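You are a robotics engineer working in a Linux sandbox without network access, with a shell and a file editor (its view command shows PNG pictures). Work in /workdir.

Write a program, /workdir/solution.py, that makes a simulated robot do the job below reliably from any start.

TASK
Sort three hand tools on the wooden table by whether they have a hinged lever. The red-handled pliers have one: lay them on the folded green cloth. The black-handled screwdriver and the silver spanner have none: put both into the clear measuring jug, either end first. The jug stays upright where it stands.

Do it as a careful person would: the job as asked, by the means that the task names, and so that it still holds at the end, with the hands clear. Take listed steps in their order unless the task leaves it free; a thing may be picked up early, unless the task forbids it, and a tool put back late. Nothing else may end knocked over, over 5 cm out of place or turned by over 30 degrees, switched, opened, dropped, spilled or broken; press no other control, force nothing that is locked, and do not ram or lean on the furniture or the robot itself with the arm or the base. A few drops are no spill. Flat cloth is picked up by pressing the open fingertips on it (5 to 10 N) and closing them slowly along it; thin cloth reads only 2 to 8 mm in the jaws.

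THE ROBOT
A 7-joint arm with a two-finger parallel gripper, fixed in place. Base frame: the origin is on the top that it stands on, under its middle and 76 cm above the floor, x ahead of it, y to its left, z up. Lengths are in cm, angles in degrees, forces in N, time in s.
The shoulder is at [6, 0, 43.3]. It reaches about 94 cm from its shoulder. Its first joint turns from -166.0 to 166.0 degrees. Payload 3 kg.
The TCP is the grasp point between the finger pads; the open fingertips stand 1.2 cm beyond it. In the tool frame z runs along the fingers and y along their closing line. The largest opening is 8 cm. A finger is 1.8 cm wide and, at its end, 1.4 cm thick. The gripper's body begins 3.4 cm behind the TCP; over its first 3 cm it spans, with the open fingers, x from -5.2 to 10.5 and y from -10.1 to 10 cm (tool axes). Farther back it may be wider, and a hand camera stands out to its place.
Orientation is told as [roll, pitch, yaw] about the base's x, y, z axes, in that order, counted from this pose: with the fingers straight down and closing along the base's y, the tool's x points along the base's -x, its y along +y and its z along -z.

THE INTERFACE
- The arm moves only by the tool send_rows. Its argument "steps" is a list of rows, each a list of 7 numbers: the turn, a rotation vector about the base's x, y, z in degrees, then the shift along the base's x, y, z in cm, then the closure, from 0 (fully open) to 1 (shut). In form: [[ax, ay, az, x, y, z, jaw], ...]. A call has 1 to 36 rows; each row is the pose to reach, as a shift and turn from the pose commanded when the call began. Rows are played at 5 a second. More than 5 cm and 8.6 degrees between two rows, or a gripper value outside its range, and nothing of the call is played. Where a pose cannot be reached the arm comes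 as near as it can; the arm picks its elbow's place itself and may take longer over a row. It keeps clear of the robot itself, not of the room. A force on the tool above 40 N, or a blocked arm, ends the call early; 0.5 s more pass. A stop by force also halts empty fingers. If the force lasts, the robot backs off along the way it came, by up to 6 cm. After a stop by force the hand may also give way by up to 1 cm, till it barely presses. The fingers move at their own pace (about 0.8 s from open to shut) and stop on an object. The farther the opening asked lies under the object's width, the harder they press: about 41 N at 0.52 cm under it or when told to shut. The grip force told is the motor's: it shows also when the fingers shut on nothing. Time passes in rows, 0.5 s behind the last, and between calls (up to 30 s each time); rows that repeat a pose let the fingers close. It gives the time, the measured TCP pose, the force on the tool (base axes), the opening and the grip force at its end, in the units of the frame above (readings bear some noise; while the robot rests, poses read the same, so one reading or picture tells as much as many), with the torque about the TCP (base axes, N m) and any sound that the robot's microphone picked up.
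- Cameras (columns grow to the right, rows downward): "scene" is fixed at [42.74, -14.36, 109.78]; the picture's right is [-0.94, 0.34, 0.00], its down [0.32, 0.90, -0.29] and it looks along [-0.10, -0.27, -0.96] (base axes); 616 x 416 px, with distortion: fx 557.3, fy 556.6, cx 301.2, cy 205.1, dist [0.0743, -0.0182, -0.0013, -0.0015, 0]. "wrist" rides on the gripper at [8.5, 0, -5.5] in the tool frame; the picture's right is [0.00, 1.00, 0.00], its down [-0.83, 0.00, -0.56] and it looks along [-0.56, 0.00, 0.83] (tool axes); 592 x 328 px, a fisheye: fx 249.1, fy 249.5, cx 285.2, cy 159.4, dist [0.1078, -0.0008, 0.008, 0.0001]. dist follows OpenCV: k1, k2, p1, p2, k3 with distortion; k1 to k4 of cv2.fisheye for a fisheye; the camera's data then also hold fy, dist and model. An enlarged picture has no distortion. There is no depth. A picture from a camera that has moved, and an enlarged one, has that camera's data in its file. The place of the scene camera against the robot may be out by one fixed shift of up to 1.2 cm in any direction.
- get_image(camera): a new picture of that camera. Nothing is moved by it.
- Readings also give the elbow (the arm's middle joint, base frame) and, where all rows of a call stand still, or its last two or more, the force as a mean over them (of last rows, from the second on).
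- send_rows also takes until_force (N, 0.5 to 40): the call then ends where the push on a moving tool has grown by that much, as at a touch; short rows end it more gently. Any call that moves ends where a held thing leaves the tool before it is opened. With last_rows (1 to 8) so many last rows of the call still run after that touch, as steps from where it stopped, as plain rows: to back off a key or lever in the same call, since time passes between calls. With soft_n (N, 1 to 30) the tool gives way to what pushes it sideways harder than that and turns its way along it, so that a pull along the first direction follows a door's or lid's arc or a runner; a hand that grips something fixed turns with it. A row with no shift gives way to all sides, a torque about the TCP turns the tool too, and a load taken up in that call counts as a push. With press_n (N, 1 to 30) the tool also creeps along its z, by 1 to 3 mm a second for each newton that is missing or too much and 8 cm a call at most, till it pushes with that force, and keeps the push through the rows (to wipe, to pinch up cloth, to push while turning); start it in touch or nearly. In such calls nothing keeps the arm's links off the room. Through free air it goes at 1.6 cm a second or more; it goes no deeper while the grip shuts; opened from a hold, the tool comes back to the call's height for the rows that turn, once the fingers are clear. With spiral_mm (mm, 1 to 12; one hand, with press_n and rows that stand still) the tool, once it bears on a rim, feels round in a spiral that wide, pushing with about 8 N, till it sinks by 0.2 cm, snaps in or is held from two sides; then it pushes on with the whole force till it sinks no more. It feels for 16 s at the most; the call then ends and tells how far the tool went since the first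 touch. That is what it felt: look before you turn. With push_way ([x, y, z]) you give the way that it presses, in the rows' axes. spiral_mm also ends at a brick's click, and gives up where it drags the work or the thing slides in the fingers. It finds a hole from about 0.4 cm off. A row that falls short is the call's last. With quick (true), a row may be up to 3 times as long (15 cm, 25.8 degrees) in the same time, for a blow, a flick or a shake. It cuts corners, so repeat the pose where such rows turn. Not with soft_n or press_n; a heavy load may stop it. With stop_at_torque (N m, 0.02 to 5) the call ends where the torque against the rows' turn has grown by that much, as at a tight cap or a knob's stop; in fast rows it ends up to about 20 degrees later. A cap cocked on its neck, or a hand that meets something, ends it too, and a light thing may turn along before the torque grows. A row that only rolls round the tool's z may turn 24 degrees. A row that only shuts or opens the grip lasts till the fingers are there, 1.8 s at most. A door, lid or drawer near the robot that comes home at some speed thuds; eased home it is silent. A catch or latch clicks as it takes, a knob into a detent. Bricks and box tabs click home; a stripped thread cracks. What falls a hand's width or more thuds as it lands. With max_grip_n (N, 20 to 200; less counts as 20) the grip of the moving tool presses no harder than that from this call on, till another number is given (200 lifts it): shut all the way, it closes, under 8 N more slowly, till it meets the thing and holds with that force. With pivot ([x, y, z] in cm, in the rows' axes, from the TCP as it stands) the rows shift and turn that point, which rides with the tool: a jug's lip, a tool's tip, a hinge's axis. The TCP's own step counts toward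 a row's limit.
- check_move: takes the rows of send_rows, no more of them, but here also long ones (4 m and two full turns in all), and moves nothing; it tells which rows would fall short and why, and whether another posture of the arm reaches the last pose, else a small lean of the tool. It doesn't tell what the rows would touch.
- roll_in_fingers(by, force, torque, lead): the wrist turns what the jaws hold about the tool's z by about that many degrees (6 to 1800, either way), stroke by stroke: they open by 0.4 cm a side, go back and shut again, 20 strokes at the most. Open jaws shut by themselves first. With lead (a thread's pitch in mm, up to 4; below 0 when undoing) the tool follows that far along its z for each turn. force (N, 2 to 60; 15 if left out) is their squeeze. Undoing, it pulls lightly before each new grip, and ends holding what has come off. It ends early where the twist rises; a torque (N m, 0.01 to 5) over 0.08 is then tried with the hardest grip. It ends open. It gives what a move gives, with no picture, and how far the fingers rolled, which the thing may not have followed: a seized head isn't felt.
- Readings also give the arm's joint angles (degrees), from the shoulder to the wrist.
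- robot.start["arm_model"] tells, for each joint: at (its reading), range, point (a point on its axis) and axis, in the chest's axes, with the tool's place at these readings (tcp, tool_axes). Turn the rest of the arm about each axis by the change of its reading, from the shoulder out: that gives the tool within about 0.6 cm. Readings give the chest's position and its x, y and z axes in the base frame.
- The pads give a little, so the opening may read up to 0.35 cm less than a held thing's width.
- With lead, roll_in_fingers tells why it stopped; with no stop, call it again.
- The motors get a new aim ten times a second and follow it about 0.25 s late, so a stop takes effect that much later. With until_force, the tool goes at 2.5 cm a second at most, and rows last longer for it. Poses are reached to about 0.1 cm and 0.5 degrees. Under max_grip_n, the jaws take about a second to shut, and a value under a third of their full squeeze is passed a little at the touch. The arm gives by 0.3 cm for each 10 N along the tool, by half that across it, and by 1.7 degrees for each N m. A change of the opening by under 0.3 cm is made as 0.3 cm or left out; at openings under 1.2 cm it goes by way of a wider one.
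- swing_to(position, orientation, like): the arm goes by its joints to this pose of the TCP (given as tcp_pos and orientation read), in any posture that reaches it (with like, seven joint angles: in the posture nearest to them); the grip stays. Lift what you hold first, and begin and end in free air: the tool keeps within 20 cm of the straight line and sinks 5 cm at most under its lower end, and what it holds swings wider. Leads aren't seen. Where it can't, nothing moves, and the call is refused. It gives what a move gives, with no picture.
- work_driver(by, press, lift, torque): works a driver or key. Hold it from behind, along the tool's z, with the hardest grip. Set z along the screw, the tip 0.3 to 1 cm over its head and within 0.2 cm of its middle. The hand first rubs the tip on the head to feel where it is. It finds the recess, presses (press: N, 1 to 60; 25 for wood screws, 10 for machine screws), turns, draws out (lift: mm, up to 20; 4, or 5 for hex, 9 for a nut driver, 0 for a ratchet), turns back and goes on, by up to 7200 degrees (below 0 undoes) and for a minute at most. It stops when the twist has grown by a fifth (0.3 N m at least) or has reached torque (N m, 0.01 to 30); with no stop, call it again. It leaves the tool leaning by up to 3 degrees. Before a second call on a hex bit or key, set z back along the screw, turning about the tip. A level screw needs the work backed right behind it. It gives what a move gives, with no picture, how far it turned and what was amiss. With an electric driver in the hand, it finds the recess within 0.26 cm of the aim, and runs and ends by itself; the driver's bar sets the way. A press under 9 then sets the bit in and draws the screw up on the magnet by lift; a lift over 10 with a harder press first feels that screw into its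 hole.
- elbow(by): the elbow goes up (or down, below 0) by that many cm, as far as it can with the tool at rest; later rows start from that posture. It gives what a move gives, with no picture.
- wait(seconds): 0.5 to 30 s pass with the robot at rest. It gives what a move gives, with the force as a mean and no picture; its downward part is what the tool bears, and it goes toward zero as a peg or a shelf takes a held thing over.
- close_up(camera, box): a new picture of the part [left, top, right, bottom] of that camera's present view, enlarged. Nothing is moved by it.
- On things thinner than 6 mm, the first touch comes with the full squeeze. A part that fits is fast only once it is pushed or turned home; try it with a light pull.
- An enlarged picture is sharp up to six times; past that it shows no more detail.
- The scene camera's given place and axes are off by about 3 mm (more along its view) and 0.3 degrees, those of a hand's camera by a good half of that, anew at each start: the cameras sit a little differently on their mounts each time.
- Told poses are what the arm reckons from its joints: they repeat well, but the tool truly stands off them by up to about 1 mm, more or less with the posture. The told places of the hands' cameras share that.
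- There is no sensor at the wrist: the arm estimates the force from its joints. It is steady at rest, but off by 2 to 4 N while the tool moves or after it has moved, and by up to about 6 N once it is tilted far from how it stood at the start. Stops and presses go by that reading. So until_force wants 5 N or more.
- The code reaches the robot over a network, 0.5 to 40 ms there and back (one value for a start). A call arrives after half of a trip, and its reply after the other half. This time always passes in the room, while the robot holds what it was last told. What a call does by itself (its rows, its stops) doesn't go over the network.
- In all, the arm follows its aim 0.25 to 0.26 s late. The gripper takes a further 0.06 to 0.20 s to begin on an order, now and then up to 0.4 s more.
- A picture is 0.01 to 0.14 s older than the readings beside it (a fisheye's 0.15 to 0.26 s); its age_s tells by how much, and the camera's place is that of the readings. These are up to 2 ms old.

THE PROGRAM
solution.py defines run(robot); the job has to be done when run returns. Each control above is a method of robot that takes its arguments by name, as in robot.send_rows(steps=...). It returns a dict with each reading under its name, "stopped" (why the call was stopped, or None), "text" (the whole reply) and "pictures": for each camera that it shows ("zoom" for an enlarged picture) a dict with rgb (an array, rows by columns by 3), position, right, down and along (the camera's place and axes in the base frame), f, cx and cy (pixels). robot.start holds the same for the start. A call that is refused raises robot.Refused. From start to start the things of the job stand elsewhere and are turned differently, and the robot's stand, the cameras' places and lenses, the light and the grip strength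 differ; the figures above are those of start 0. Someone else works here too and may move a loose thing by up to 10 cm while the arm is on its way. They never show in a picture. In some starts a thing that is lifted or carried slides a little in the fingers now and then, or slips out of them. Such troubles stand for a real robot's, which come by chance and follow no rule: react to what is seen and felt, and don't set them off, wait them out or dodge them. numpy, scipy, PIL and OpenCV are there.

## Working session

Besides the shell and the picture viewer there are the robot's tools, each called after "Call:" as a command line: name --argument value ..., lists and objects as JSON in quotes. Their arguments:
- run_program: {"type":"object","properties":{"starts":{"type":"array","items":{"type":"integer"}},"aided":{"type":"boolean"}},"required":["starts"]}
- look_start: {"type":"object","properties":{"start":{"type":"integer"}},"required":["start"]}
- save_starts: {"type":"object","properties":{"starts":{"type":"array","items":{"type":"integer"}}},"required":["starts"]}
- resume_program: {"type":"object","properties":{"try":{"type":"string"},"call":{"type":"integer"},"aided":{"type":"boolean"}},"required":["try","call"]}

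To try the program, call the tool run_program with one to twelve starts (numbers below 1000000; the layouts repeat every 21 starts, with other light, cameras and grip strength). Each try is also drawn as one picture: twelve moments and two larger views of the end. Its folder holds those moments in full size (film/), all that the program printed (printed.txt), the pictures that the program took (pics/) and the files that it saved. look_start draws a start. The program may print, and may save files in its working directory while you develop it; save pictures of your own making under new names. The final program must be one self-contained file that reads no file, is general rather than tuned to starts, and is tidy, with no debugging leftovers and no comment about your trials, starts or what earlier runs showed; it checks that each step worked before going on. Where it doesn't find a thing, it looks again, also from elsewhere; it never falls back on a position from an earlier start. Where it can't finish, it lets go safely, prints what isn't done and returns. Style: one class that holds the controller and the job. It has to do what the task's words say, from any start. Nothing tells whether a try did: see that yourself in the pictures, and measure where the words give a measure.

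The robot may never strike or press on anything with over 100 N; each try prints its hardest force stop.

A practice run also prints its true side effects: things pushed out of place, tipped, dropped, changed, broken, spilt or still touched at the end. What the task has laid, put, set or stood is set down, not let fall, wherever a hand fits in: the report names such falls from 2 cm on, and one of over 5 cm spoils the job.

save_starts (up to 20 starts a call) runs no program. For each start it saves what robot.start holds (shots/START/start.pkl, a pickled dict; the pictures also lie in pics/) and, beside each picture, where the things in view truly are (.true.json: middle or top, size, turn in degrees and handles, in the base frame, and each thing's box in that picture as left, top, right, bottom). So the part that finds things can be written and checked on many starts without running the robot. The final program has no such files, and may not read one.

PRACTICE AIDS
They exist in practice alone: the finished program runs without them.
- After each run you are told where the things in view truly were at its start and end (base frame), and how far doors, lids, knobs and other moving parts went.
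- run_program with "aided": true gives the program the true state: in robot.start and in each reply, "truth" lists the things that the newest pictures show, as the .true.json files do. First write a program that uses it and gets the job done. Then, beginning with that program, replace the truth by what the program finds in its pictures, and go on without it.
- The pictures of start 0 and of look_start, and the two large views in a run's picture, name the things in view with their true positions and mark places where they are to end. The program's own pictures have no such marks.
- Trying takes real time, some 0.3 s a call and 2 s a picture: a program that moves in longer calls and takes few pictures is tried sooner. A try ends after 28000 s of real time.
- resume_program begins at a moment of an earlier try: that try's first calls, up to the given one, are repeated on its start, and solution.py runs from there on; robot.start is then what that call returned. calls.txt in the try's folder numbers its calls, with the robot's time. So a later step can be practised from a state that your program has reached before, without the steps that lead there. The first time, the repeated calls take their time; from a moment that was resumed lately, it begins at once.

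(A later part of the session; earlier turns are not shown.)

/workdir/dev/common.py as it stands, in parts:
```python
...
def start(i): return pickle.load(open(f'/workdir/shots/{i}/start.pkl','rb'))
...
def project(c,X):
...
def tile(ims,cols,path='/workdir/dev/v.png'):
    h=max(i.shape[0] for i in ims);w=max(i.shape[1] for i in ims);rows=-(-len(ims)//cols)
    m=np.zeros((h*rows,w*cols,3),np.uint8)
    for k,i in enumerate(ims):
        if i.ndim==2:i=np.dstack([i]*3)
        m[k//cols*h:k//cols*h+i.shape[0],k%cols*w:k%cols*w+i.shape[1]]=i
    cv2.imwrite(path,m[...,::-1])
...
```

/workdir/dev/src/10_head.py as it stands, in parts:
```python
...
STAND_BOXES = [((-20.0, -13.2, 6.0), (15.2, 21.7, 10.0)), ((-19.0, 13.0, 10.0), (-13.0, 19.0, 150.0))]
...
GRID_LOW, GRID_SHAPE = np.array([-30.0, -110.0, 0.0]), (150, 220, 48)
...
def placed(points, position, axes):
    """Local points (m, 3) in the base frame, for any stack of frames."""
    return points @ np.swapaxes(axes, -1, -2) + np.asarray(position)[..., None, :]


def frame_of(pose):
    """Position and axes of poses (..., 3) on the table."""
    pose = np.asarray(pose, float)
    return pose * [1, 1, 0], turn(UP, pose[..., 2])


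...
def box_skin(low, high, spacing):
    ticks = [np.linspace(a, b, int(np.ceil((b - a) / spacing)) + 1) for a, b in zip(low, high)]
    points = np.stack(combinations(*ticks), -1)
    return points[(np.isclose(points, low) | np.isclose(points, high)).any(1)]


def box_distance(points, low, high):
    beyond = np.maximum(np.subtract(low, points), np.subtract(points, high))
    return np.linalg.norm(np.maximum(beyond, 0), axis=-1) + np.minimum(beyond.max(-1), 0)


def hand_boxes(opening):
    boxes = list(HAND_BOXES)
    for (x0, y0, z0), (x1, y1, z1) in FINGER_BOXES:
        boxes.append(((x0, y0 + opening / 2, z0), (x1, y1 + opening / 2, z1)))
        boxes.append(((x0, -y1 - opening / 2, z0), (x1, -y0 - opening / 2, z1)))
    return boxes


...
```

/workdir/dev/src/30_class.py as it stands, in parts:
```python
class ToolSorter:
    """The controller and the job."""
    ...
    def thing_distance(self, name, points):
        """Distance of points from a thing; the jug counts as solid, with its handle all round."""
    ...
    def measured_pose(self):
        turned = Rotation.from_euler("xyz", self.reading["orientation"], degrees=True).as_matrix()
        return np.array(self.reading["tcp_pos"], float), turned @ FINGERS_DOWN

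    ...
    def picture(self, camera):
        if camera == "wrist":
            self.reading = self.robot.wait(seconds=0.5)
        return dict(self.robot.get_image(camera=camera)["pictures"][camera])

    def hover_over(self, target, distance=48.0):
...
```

```bash
cd /workdir; cat > dev/src/20_vision.py <<'E'


def sample(image, pixels):
    """An image's values at pixel places (..., 2); NaN outside of it."""
    flat = pixels.reshape(-1, 2)
    rows = np.resize(flat, (len(flat) // 1024 + 1, 1024, 2))
    values = cv2.remap(image, rows, None, cv2.INTER_LINEAR, borderValue=(np.nan,) * 4)
    return values.reshape(-1, *image.shape[2:])[:len(flat)].reshape(pixels.shape[:-1] + image.shape[2:])


def table_grid(centre, reach, step):
    """Points on the table (rows along y, columns along x) within a square round a centre."""
    ticks = np.arange(-reach, reach + step / 2, step)
    x, y = np.meshgrid(centre[0] + ticks, centre[1] + ticks)
    return np.stack([x, y, np.zeros_like(x)], -1)


def along_rays(view, ground, height):
    """Where the rays from a camera to points of the table's plane pass a height."""
    return ground + (view["position"] - ground) * (np.asarray(height)[..., None] / view["position"][2])


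def surface_heights(views, ground, step):
    """The height at which each ray of the first view meets something, by a plane sweep.

    The floor reads as below zero; NaN stands where the views do not overlap.
    """
    levels = np.concatenate([[-76.0], np.arange(0, 6), np.arange(6, 0.62 * views[0]["position"][2], 1.0)])
    window = int(2.2 / step) | 1
    first = sample(views[0]["colour"], project(views[0], ground))
    costs = []
    for level in levels:
        points = along_rays(views[0], ground, level)
        pairs = []
        for view in views[1:]:
            change = sample(view["colour"], project(view, points)) - first
            shown = np.isfinite(change[..., 0])
            change = np.nan_to_num(change)
            drift = np.clip(cv2.blur(change, (2 * window + 1,) * 2), -0.05, 0.05)
            cost = np.minimum(np.abs(change - drift).mean(-1), 0.25) * shown
            share = cv2.blur(shown.astype(np.float32), (window, window))
            pairs.append(np.where(share > 0.6, cv2.blur(cost, (window, window)) / (share + 1e-6), np.nan))
        best, worst = np.fmin(*pairs), np.fmax(*pairs)
        costs.append(np.where(np.isfinite(pairs).all(0), 0.65 * best + 0.35 * worst, 1.25 * best))
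    costs = np.array(costs)
    known = np.isfinite(costs[1])
    costs = np.nan_to_num(costs, nan=1.0) + 0.004
    costs *= (1 + 0.25 * (levels > 0) + 0.015 * np.maximum(levels, 0))[:, None, None]
    heights = ndimage.median_filter(levels[costs.argmin(0)], window)
    return np.where(known, heights, np.nan)
E
cat > dev/load.py <<'E'
import glob,types,sys
from common import *
src=''.join(open(f).read() for f in sorted(glob.glob('/workdir/dev/src/*.py')))
S=types.ModuleType('S');exec(compile(src,'src','exec'),S.__dict__)
E
cat > dev/t_stereo.py <<'E'
from load import *
import time
def prep(v,opening=8):
    v=dict(v);col=cv2.GaussianBlur(np.log(v['rgb'].astype(np.float32)+12),(0,0),0.7)
    A=np.c_[v['right'],v['down'],v['along']];B=np.c_[[0,1,0],[-.827,0,-.562],[-.562,0,.827]];R=A@B.T;p=v['position']-R@[8.5,0,-5.5]
    m=np.zeros(col.shape[:2],np.uint8)
    for lo,hi in S.hand_boxes(opening)[:1]+S.hand_boxes(opening)[6:]:
        px=S.project(v,S.placed(S.box_skin(lo,hi,.5),p,R));px=px[px[:,0]>-999]
        cv2.fillConvexPoly(m,cv2.convexHull(px.astype(np.int32)),1)
    col[cv2.dilate(m,np.ones((11,11)))>0]=np.nan;v['colour']=col;return v
ims=[]
for run,n in [a.split(':') for a in sys.argv[1:]]:
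    L=pickle.load(open(glob.glob(f'../runs/*_start{run}/log.pkl')[-1],'rb'))
    V=[prep(v) for v in L[n]];G=S.table_grid(L['T'][n]['centre'],40,.25)
    t=time.time();H=S.surface_heights(V,G,.25);print(time.time()-t,V[0]['position'],L['q'+n])
    im=np.nan_to_num(np.exp(S.sample(V[0]['colour'],S.project(V[0],G)))-12).clip(0,255).astype(np.uint8)
    h=cv2.applyColorMap((np.sqrt(np.nan_to_num(H).clip(0,25)/25)*255).astype(np.uint8),cv2.COLORMAP_TURBO)[...,::-1].copy();h[np.isnan(H)]=0;h[H<0]=120
    ims+=[im[::-1],h[::-1]]
tile(ims,6)
E
cd dev; python3 t_stereo.py 2:screwdriver 4:screwdriver 15:screwdriver 20:screwdriver 20:spanner 20:pliers 15:cloth 2:jug 4:cloth
```

```text
0.7453234195709229 [66.59 51.72 47.99] [  54.3   38.8   -8.2   72.   -21.9   61.3 -103. ]
0.5970211029052734 [ 81.92 -13.4   48.02] [ -12.    23.7    6.6   98.5  -27.5   38.8 -127.6]
0.5946316719055176 [20.37 82.63 47.96] [  79.1   36.6    7.    78.1  -25.7   46.4 -131.5]
0.6041684150695801 [ 44.03 -27.35  48.06] [ -32.8  -27.2    2.7  158.6  -27.9   30.  -122.5]
0.5891966819763184 [65.08  3.09 48.04] [  -8.8   -5.3   15.7  137.4  -27.8   28.4 -123.4]
0.596214771270752 [ 86.18 -24.66  47.99] [ -18.9   36.5    7.8   78.2  -26.2   46.3 -131.4]
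0.5733799934387207 [18.79 13.98 48.04] [ 68.5 -38.8 -19.7 156.   -8.6  87.3  10.3]
0.5663161277770996 [79.71  2.87 48.  ] [ 27.9  44.3 -24.7  64.   -9.2  78.1 -80.7]
0.5186734199523926 [ 23.48 -20.54  48.01] [ -9.2 -31.9 -19.9 151.9 -25.2  82.  -25.9]
```

View /workdir/dev/v.png

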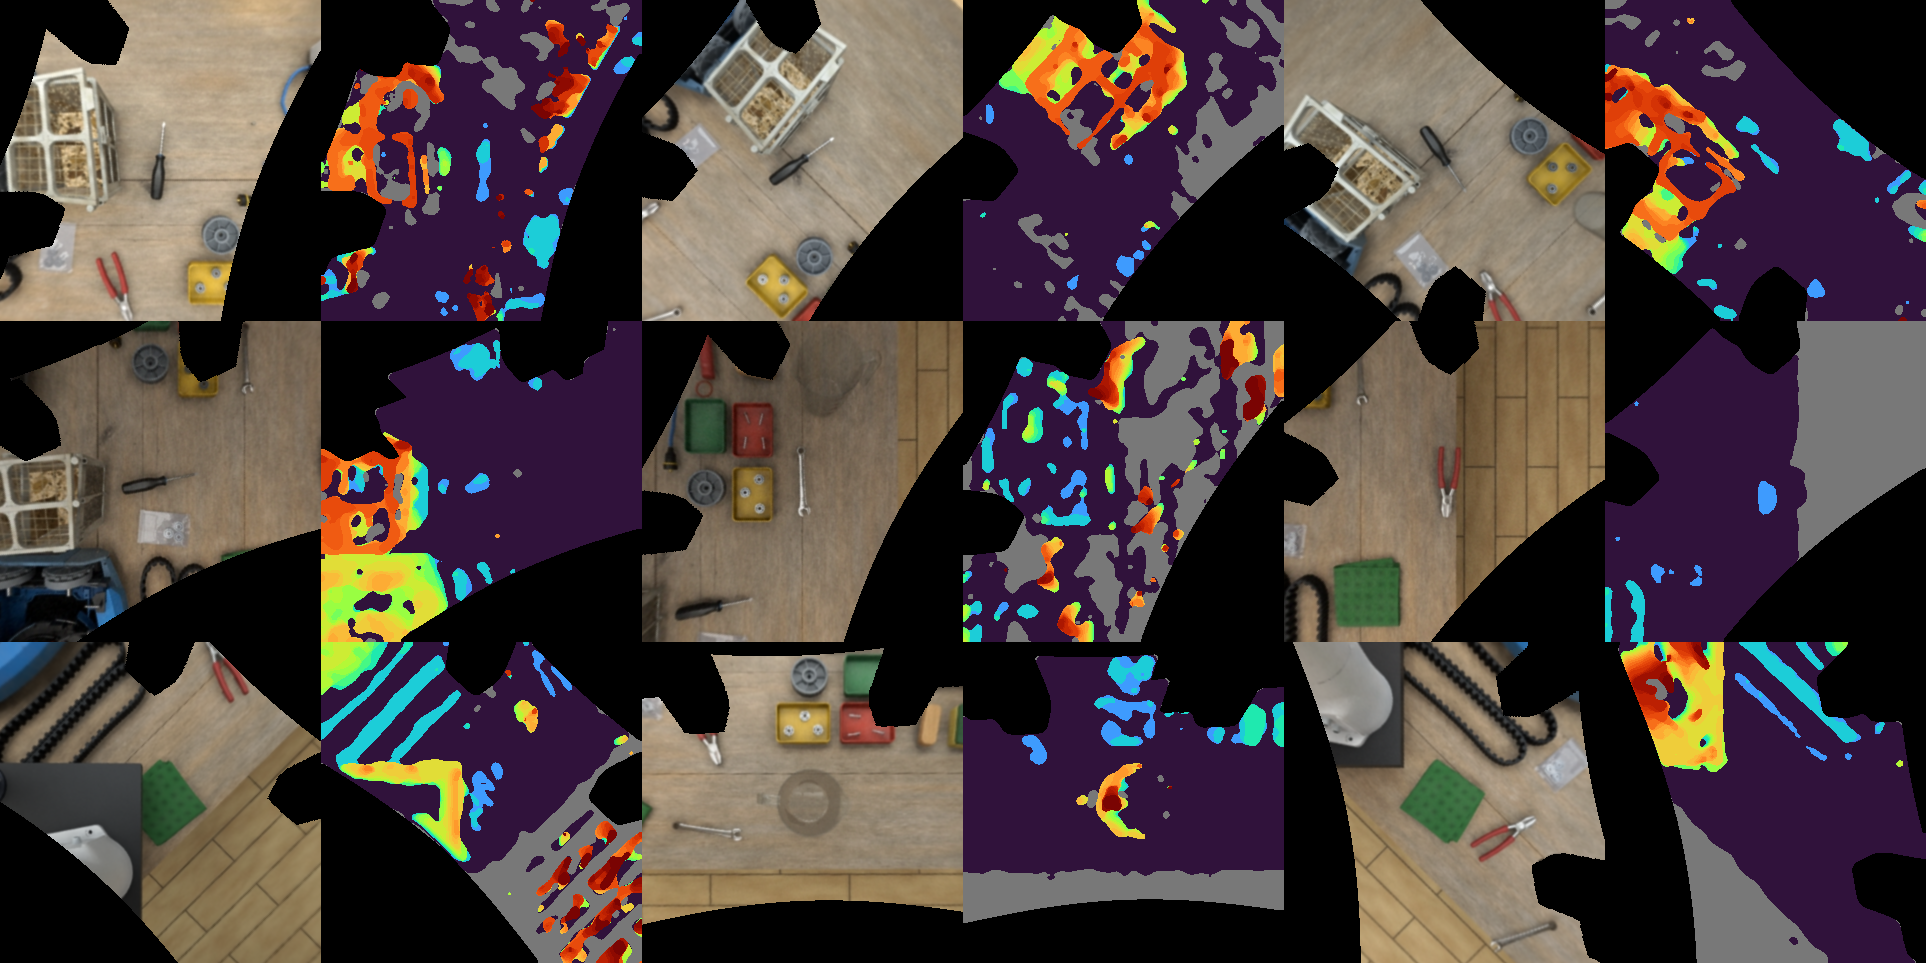

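```bash
cd /workdir/dev; cat > t_al.py <<'E'
from load import *
exec(open('t_stereo.py').read().split('ims=[]')[0])
for run,n in [a.split(':') for a in sys.argv[1:]]:
    L=pickle.load(open(glob.glob(f'../runs/*_start{run}/log.pkl')[-1],'rb'))
    V=[prep(v) for v in L[n]];G=S.table_grid(L['T'][n]['centre'],12,.125)
    I=[np.nan_to_num(S.sample(v['colour'],S.project(v,G)).mean(-1),nan=4.5) for v in V]
    I=[i-cv2.GaussianBlur(i,(0,0),8) for i in I];I=[np.clip(i,-.05,.05) for i in I]
    out=[]
    for j in (1,2):
        r=cv2.matchTemplate(I[j],I[0][12:-12,12:-12],cv2.TM_CCOEFF_NORMED);_,m,_,l=cv2.minMaxLoc(r);out.append(((np.array(l)-12)*.125,round(m,2)))
    print(run,n,out,[(v['position']-V[0]['position']).round(1) for v in V[1:]],[v['age_s'] for v in V])
E
python3 t_al.py 2:screwdriver 4:screwdriver 15:screwdriver 20:screwdriver 20:spanner 20:pliers 15:cloth 2:jug 4:cloth 2:spanner 2:pliers 4:spanner 4:pliers 15:spanner 15:pliers
```

```text
2 screwdriver [(array([0., 0.]), 0.88), (array([0.25, 0.  ]), 0.73)] [array([ -2.2, -10.8,   0. ]), array([-9.8, -2.9, -0. ])] [0.198, 0.189, 0.214]
4 screwdriver [(array([-0.125, -0.125]), 0.58), (array([0.125, 0.   ]), 0.61)] [array([-9.8, -5. ,  0. ]), array([-8.2,  5.9,  0. ])] [0.231, 0.214, 0.24]
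15 screwdriver [(array([0.125, 0.   ]), 0.64), (array([0.25, 0.25]), 0.63)] [array([ 5. , -9.8,  0. ]), array([-5.9, -8.3,  0. ])] [0.18, 0.204, 0.182]
20 screwdriver [(array([0.   , 0.125]), 0.76), (array([-0.125,  0.125]), 0.77)] [array([11. ,  0.6, -0. ]), array([ 5.1, -8.8, -0. ])] [0.238, 0.231, 0.247]
20 spanner [(array([0.   , 0.125]), 0.67), (array([0., 0.]), 0.7)] [array([-8.3, -7.2, -0. ]), array([-9.4,  3.7,  0. ])] [0.246, 0.239, 0.256]
20 pliers [(array([0.125, 0.   ]), 0.54), (array([0.125, 0.   ]), 0.64)] [array([-10.3,  -3.8,   0. ]), array([-7.4,  6.9,  0. ])] [0.23, 0.247, 0.23]
15 cloth [(array([-0.125, -0.125]), 0.78), (array([-0.125,  0.   ]), 0.64)] [array([ 1.5, 10.9, -0. ]), array([ 9.6,  3.5, -0.1])] [0.202, 0.18, 0.181]
2 jug [(array([0., 0.]), 0.34), (array([0.125, 0.   ]), 0.4)] [array([-8.3, -7.2,  0. ]), array([-9.5,  3.6,  0. ])] [0.195, 0.22, 0.221]
4 cloth [(array([0.125, 0.   ]), 0.94), (array([0., 0.]), 0.95)] [array([11. , -1.1, -0.1]), array([ 3.7, -9.4, -0. ])] [0.225, 0.241, 0.234]
2 spanner [(array([0., 0.]), 0.82), (array([0., 0.]), 0.81)] [array([-8.9, -6.3,  0. ]), array([-9. ,  4.7,  0. ])] [0.221, 0.212, 0.213]
2 pliers [(array([0.125, 0.   ]), 0.91), (array([0.125, 0.   ]), 0.91)] [array([-5.6, -9.5,  0. ]), array([-10.2,   0.6,   0. ])] [0.221, 0.212, 0.214]
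4 spanner [(array([-0.125,  0.   ]), 0.72), (array([0.   , 0.125]), 0.61)] [array([-10.5,   3.4,  -0.1]), array([-1.7, 10. ,  0. ])] [0.224, 0.241, 0.234]
4 pliers [(array([0.125, 0.   ]), 0.92), (array([ 0.   , -0.125]), 0.92)] [array([11. , -0.3, -0. ]), array([ 4.5, -9.1, -0. ])] [0.221, 0.237, 0.23]
15 spanner [(array([0.125, 0.   ]), 0.68), (array([0., 0.]), 0.69)] [array([ -2.2, -10.8,  -0. ]), array([-9.8, -2.9,  0. ])] [0.187, 0.188, 0.189]
15 pliers [(array([0.125, 0.   ]), 0.92), (array([0.125, 0.   ]), 0.9)] [array([  1.6, -10.9,   0. ]), array([-8.2, -6. ,  0. ])] [0.191, 0.182, 0.193]
```

```bash
cd /workdir/dev; cat > t_al.py <<'E'
from load import *
exec(open('t_stereo.py').read().split('ims=[]')[0])
ims=[]
for run,n in [a.split(':') for a in sys.argv[1:]]:
    L=pickle.load(open(glob.glob(f'../runs/*_start{run}/log.pkl')[-1],'rb'))
    V=[prep(v) for v in L[n]];G=S.table_grid(L['T'][n]['centre'],40,.25)
    I=[S.sample(v['colour'],S.project(v,G)) for v in V]
    for j in (1,2): ims.append(np.nan_to_num(128+600*(I[j]-I[0])).clip(0,255).astype(np.uint8)[::-1])
tile(ims,6)
E
python3 t_al.py 2:screwdriver 20:spanner 20:pliers
```

```text
(no output)
```

View /workdir/dev/v.png

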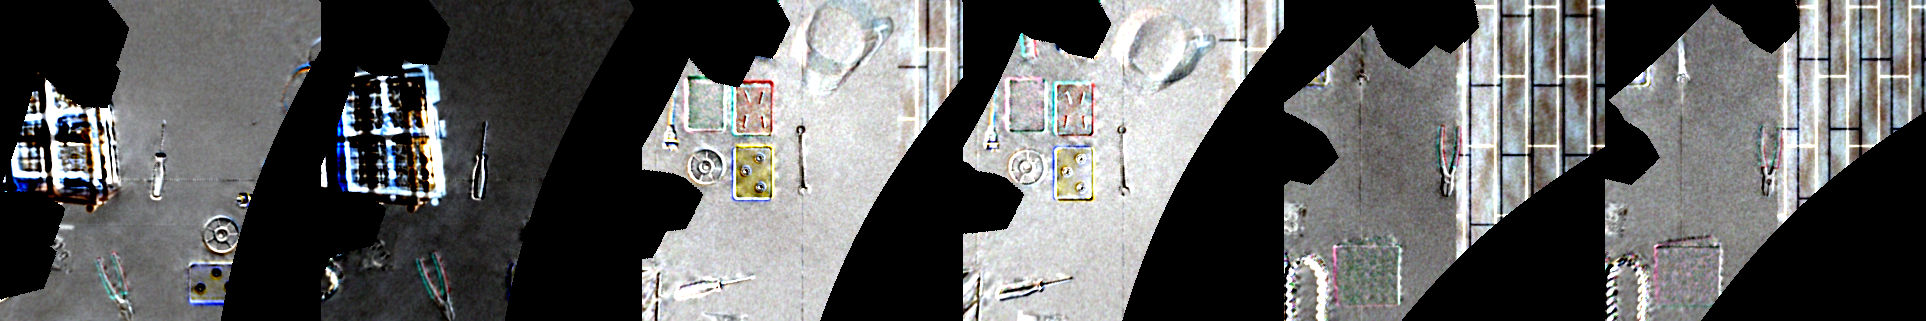

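```bash
cd /workdir/dev; python3 - <<'E'
p='src/20_vision.py';s=open(p).read()
i=s.index('def surface_heights')
s=s[:i]+'''def surface_heights(views, ground, step):
    """The height at which each ray of the first view meets something, by a plane sweep.

    The floor reads as below zero; NaN stands where the views do not overlap.
    """
    levels = np.concatenate([[-76.0], np.arange(0, 0.6 * views[0]["position"][2])])
    window = int(2.2 / step) | 1
    first = sample(views[0]["colour"], project(views[0], ground))
    exposures = [np.nanmedian(sample(view["colour"], project(view, ground)) - first) for view in views[1:]]
    costs = []
    for level in levels:
        points = along_rays(views[0], ground, level)
        total, weight = 0.0, 0.0
        for view, exposure in zip(views[1:], exposures):
            change = sample(view["colour"], project(view, points)) - first - exposure
            shown = np.isfinite(change[..., 0]).astype(np.float32)
            change = np.nan_to_num(change).astype(np.float32)
            drift = np.clip(cv2.blur(change, (2 * window + 1,) * 2), -0.08, 0.08)
            total = total + np.minimum(np.abs(change - drift).mean(-1), 0.25) * shown
            weight = weight + shown
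        share = cv2.blur(weight, (window, window))
        near = cv2.blur(total, (window, window)) / (share + 1e-6)
        wide = cv2.blur(total, (3 * window,) * 2) / (cv2.blur(weight, (3 * window,) * 2) + 1e-6)
        costs.append(np.where(share > 0.8, (near + 0.25 * wide + 0.006) * (1.4 - 0.2 * share), np.nan))
    costs = np.array(costs)
    known = np.isfinite(costs[1])
    handicap = np.where(levels < 0, 1.15, 1 + 0.06 * np.minimum(levels, 4) + 0.015 * levels)
    heights = levels[(np.nan_to_num(costs, nan=9.0) * handicap[:, None, None]).argmin(0)]
    return np.where(known, ndimage.median_filter(heights, window), np.nan)
'''
open(p,'w').write(s)
E
python3 t_stereo.py 2:screwdriver 4:screwdriver 15:screwdriver 20:screwdriver 20:spanner 20:jug 15:cloth 2:jug 15:spanner >/dev/null
```

```text
(no output)
```

View /workdir/dev/v.png

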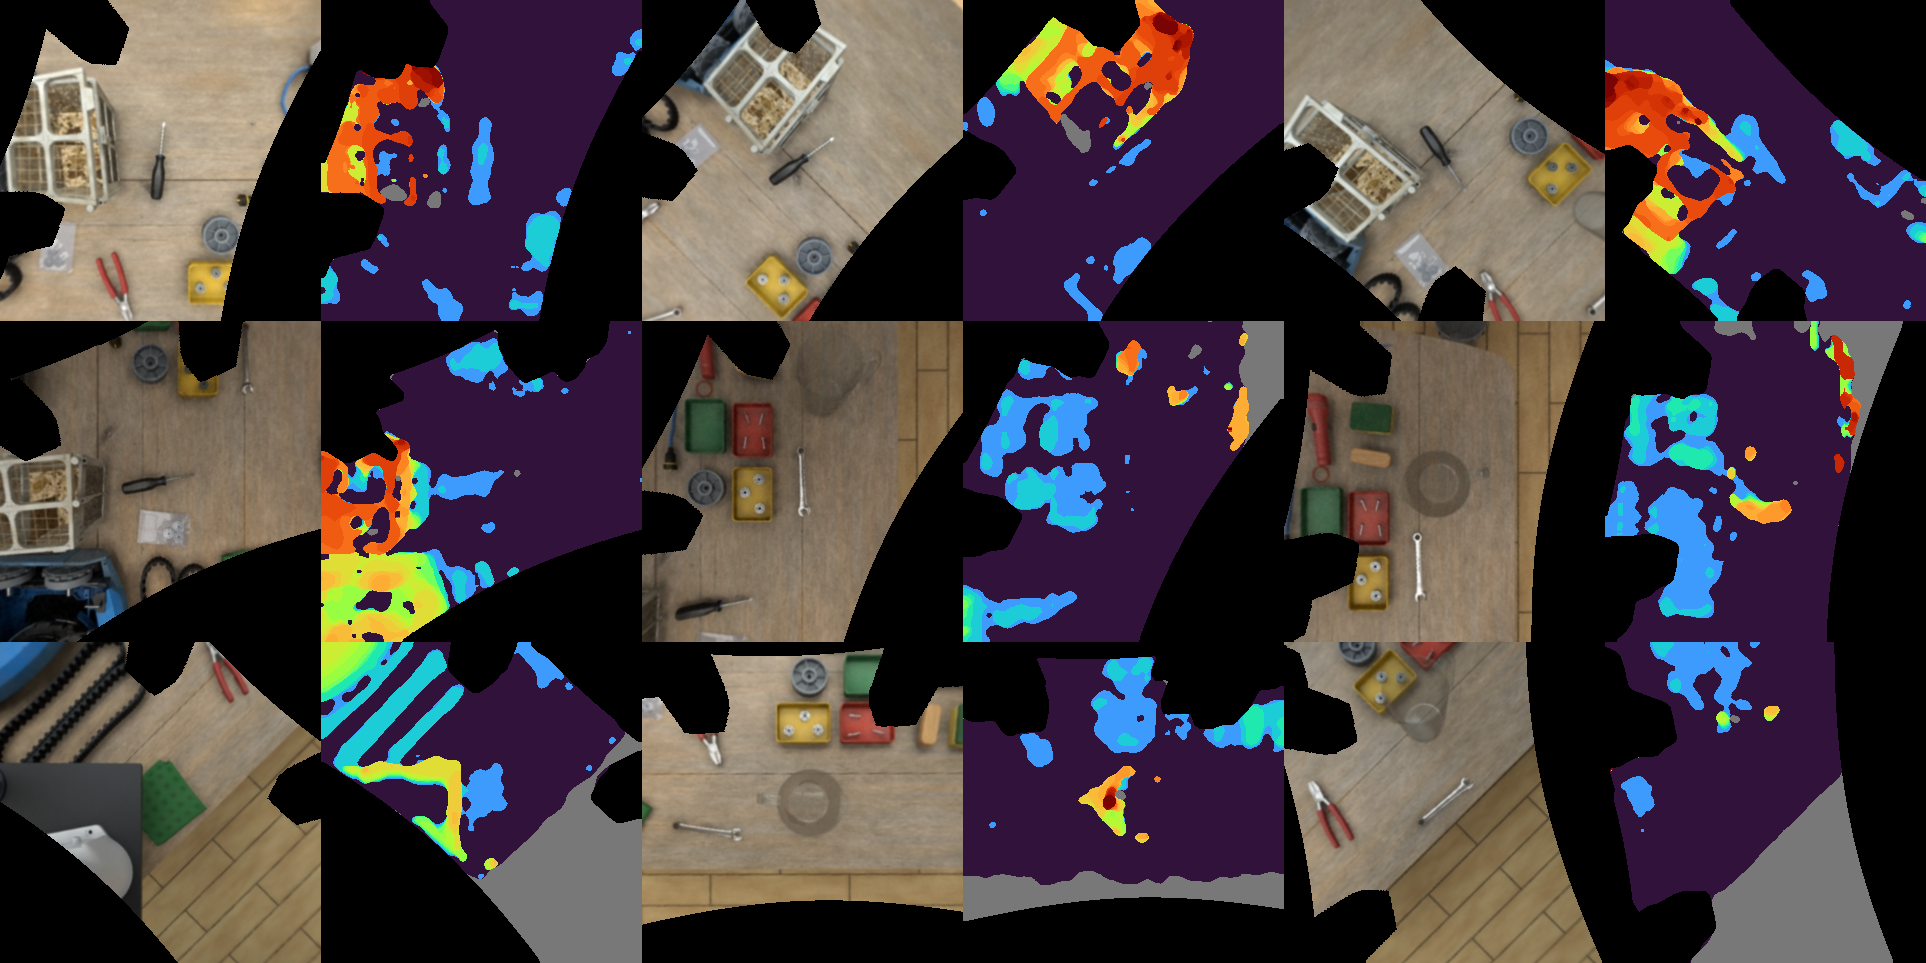

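```bash
cd /workdir/dev; cat >> src/20_vision.py <<'E'


def tones(colour):
    """Log colours as brightness, red against green, and green against blue."""
    return colour @ np.array([[0.3, 1, 0], [0.5, -1, 1], [0.2, 0, -1]], np.float32)


def wood_tone(tone):
    """The commonest of the greyish-brown tones among those given: that of the table."""
    tone = tone[np.isfinite(tone).all(-1)]
    tone = tone[(np.abs(tone[:, 1] - 0.12) < 0.2) & (np.abs(tone[:, 2] - 0.13) < 0.2)]
    return np.median(tone, axis=0) if len(tone) else np.array([4.9, 0.12, 0.15], np.float32)


def wooden(tone, table):
    """Where a picture shows the table, whose tone is given, or the yellower floor."""
    light, red, yellow = np.moveaxis(cv2.GaussianBlur(tone, (0, 0), 1.0) - table, -1, 0)
    mask = ((light > -0.4) & (light < 0.4) & (yellow > -0.075) & (yellow < 0.5)
            & (np.abs(red - 0.25 * np.maximum(yellow, 0)) < 0.075))
    other = cv2.morphologyEx(np.uint8(~mask), cv2.MORPH_OPEN, np.ones((3, 3)))
    return cv2.morphologyEx(other, cv2.MORPH_CLOSE, np.ones((11, 11))) == 0
E
python3 - <<'E'
p='src/30_class.py';s=open(p).read()
s=s.replace('''        return dict(self.robot.get_image(camera=camera)["pictures"][camera])
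''','''        return self.develop(self.robot.get_image(camera=camera)["pictures"][camera], camera)

    def develop(self, picture, camera):
        """A picture with its log colours and tones added, blank where the hand covers it."""
        view = dict(picture)
        colour = cv2.GaussianBlur(np.log(view["rgb"].astype(np.float32) + 12), (0, 0), 0.6)
        if camera == "wrist":
            covered = np.zeros(colour.shape[:2], np.uint8)
            for low, high in hand_boxes(self.reading["finger_gap"]):
                pixels = project(view, placed(box_skin(low, high, 0.5), *self.measured_pose()))
                pixels = pixels[pixels[:, 0] > -1000]
                if len(pixels) and high[0] < 2.5:
                    cv2.fillConvexPoly(covered, cv2.convexHull(pixels.astype(np.int32)), 1)
            colour[cv2.dilate(covered, np.ones((9, 9))) > 0] = np.nan
        view["colour"], view["tone"] = colour, tones(colour)
        return view
''')
s+='''
    def map_clutter(self, views, centre, reach=45.0, step=0.25):
        """Add what three wrist pictures show of the heights round a centre to the clutter map."""
        first = views[0]
        ground = table_grid(centre, reach, step)
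        pixels = project(first, ground)
        heights = surface_heights(views, ground, step)
        woods = []
        for view in views:
            table = wood_tone(sample(view["tone"], project(view, table_grid(centre, 15, 0.5))))
            woods.append(wooden(view["tone"], table).astype(np.float32))
        wood = sample(woods[0], pixels) > 0.5
        coarse = ground[::4, ::4]
        rays = along_rays(first, coarse, np.arange(0.5, 30)[:, None, None])
        modelled = np.min([self.thing_distance(name, rays) for name in self.things]
                          + [box_distance(rays, *STAND_BOXES[0]),
                             np.linalg.norm((rays - self.shoulder)[..., :2], axis=-1) - 12], axis=(0, 1)) < 0.8
        modelled = cv2.resize(np.uint8(modelled), heights.shape, interpolation=cv2.INTER_NEAREST) > 0
        solid = ~wood & ~modelled & np.isfinite(heights)
        # Thin and see-through parts match badly, so a tall reading spreads over all that hangs on it.
        tall = ndimage.grey_opening(np.where(solid & (heights > 5), heights, 0), 5)
        for _ in range(int(6 / step)):
            tall = np.where(tall > 0, tall, ndimage.grey_dilation(tall, 5) * solid)
        level = np.where(heights > 5, 3.0 * solid, np.maximum(heights, 0) + 0.7 * solid)
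        level = np.where(modelled, np.nan, np.maximum(level, tall)).astype(np.float32)

        low = np.maximum(np.append(np.round(centre[:2] - reach), 0) - GRID_LOW, 0).astype(int)
        part = np.s_[low[0]:low[0] + int(2 * reach), low[1]:low[1] + int(2 * reach), :34]
        cells = np.moveaxis(np.indices(GRID_SHAPE)[(slice(None), *part)], 0, -1) + GRID_LOW
        feet = first["position"] + (cells - first["position"]) * (
            first["position"][2] / np.maximum(first["position"][2] - cells[..., 2:], 1))
        surface = sample(level, ((feet - ground[0, 0])[..., :2] / step).astype(np.float32))
        self.seen_blocked[part] |= cells[..., 2] < surface - 0.3
        self.seen_free[part] |= cells[..., 2] > surface + 4.0 * (surface > 0.3) - 0.3
        for view, mask in zip(views, woods):
            mask = np.where(np.isfinite(view["tone"][..., 0]), mask, 0).astype(np.float32)
            self.seen_free[part] |= (sample(mask, project(view, cells)) > 0.99) & (cells[..., 2] > 4)
        occupied = self.seen_blocked & ~self.seen_free
        if occupied.any():
            self.clutter_distance = ndimage.distance_transform_edt(~occupied).astype(np.float32) - 0.5
'''
open(p,'w').write(s)
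E
cat >> load.py <<'E'
class FakeRobot:
    class Refused(Exception): pass
    def __init__(s,i): s.start=start(i%21 if i>=40 else i)
def true_pose(n,t):
    c=np.array(t['centre']);a=np.radians(t['yaw']);u=np.array([np.cos(a),np.sin(a)]);v=np.array([-u[1],u[0]])
    return np.r_[c[:2]+{'jug':-1.4*u,'pliers':.8*v}.get(n,0),t['yaw']]
def dev_wrist(s,v,gap=8):
    A=np.c_[v['right'],v['down'],v['along']];B=np.c_[[0,1,0],[-.827,0,-.562],[-.562,0,.827]];R=Ro.from_matrix(A@B.T).as_matrix();p=v['position']-R@[8.5,0,-5.5]
    s.reading=dict(s.reading,tcp_pos=p,orientation=Ro.from_matrix(R@DOWN).as_euler('xyz',degrees=True),finger_gap=gap)
    return s.develop(v,'wrist')
def log(run,pat='*'): return pickle.load(open(sorted(glob.glob(f'/workdir/runs/{pat}_start{run}/log.pkl'))[-1],'rb'))
E
cat > t_map.py <<'E'
from load import *
import time
ims=[]
for run,n in [a.split(':') for a in sys.argv[1:]]:
    L=log(run);s=S.ToolSorter(FakeRobot(int(run)));s.things={k:true_pose(k,t) for k,t in L['T'].items()}
    V=[dev_wrist(s,v) for v in L[n]];c=s.things[n]
    t=time.time();s.map_clutter(V,c);print(time.time()-t)
    occ=s.seen_blocked&~s.seen_free;H=(occ*(np.arange(48)+1)).max(-1).T.astype(np.float32);K=(s.seen_blocked|s.seen_free)[...,12].T
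    G=S.table_grid(c,40,.25);ix=((G-S.GRID_LOW)[...,:2]).astype(np.float32)
    H=cv2.remap(H,ix,None,cv2.INTER_NEAREST);K=cv2.remap(K.astype(np.uint8),ix,None,cv2.INTER_NEAREST)
    im=np.nan_to_num(np.exp(S.sample(V[0]['colour'],S.project(V[0],G)))-12).clip(0,255).astype(np.uint8)
    h=cv2.applyColorMap((np.sqrt(H.clip(0,25)/25)*255).astype(np.uint8),cv2.COLORMAP_TURBO)[...,::-1].copy();h[(K==0)&(H==0)]=0
    for t in L['truth_end']:
        if t['name']=='filter basket':
            b=S.placed(np.array([[9,11.2,0],[9,-11.2,0],[-9,-11.2,0],[-9,11.2,0]]),*S.frame_of([*t['centre'][:2],t['yaw']]))
            cv2.polylines(h,[((b-G[0,0])[:,:2]*4).astype(np.int32)],True,(255,255,255))
    cv2.circle(h,(160,160),3,(255,255,255));ims+=[im[::-1],h[::-1]]
tile(ims,6)
E
python3 t_map.py 2:screwdriver 4:screwdriver 15:screwdriver 20:screwdriver 20:spanner 20:jug 15:cloth 2:jug 15:spanner | tail -1
```

```text
1.2395670413970947
```

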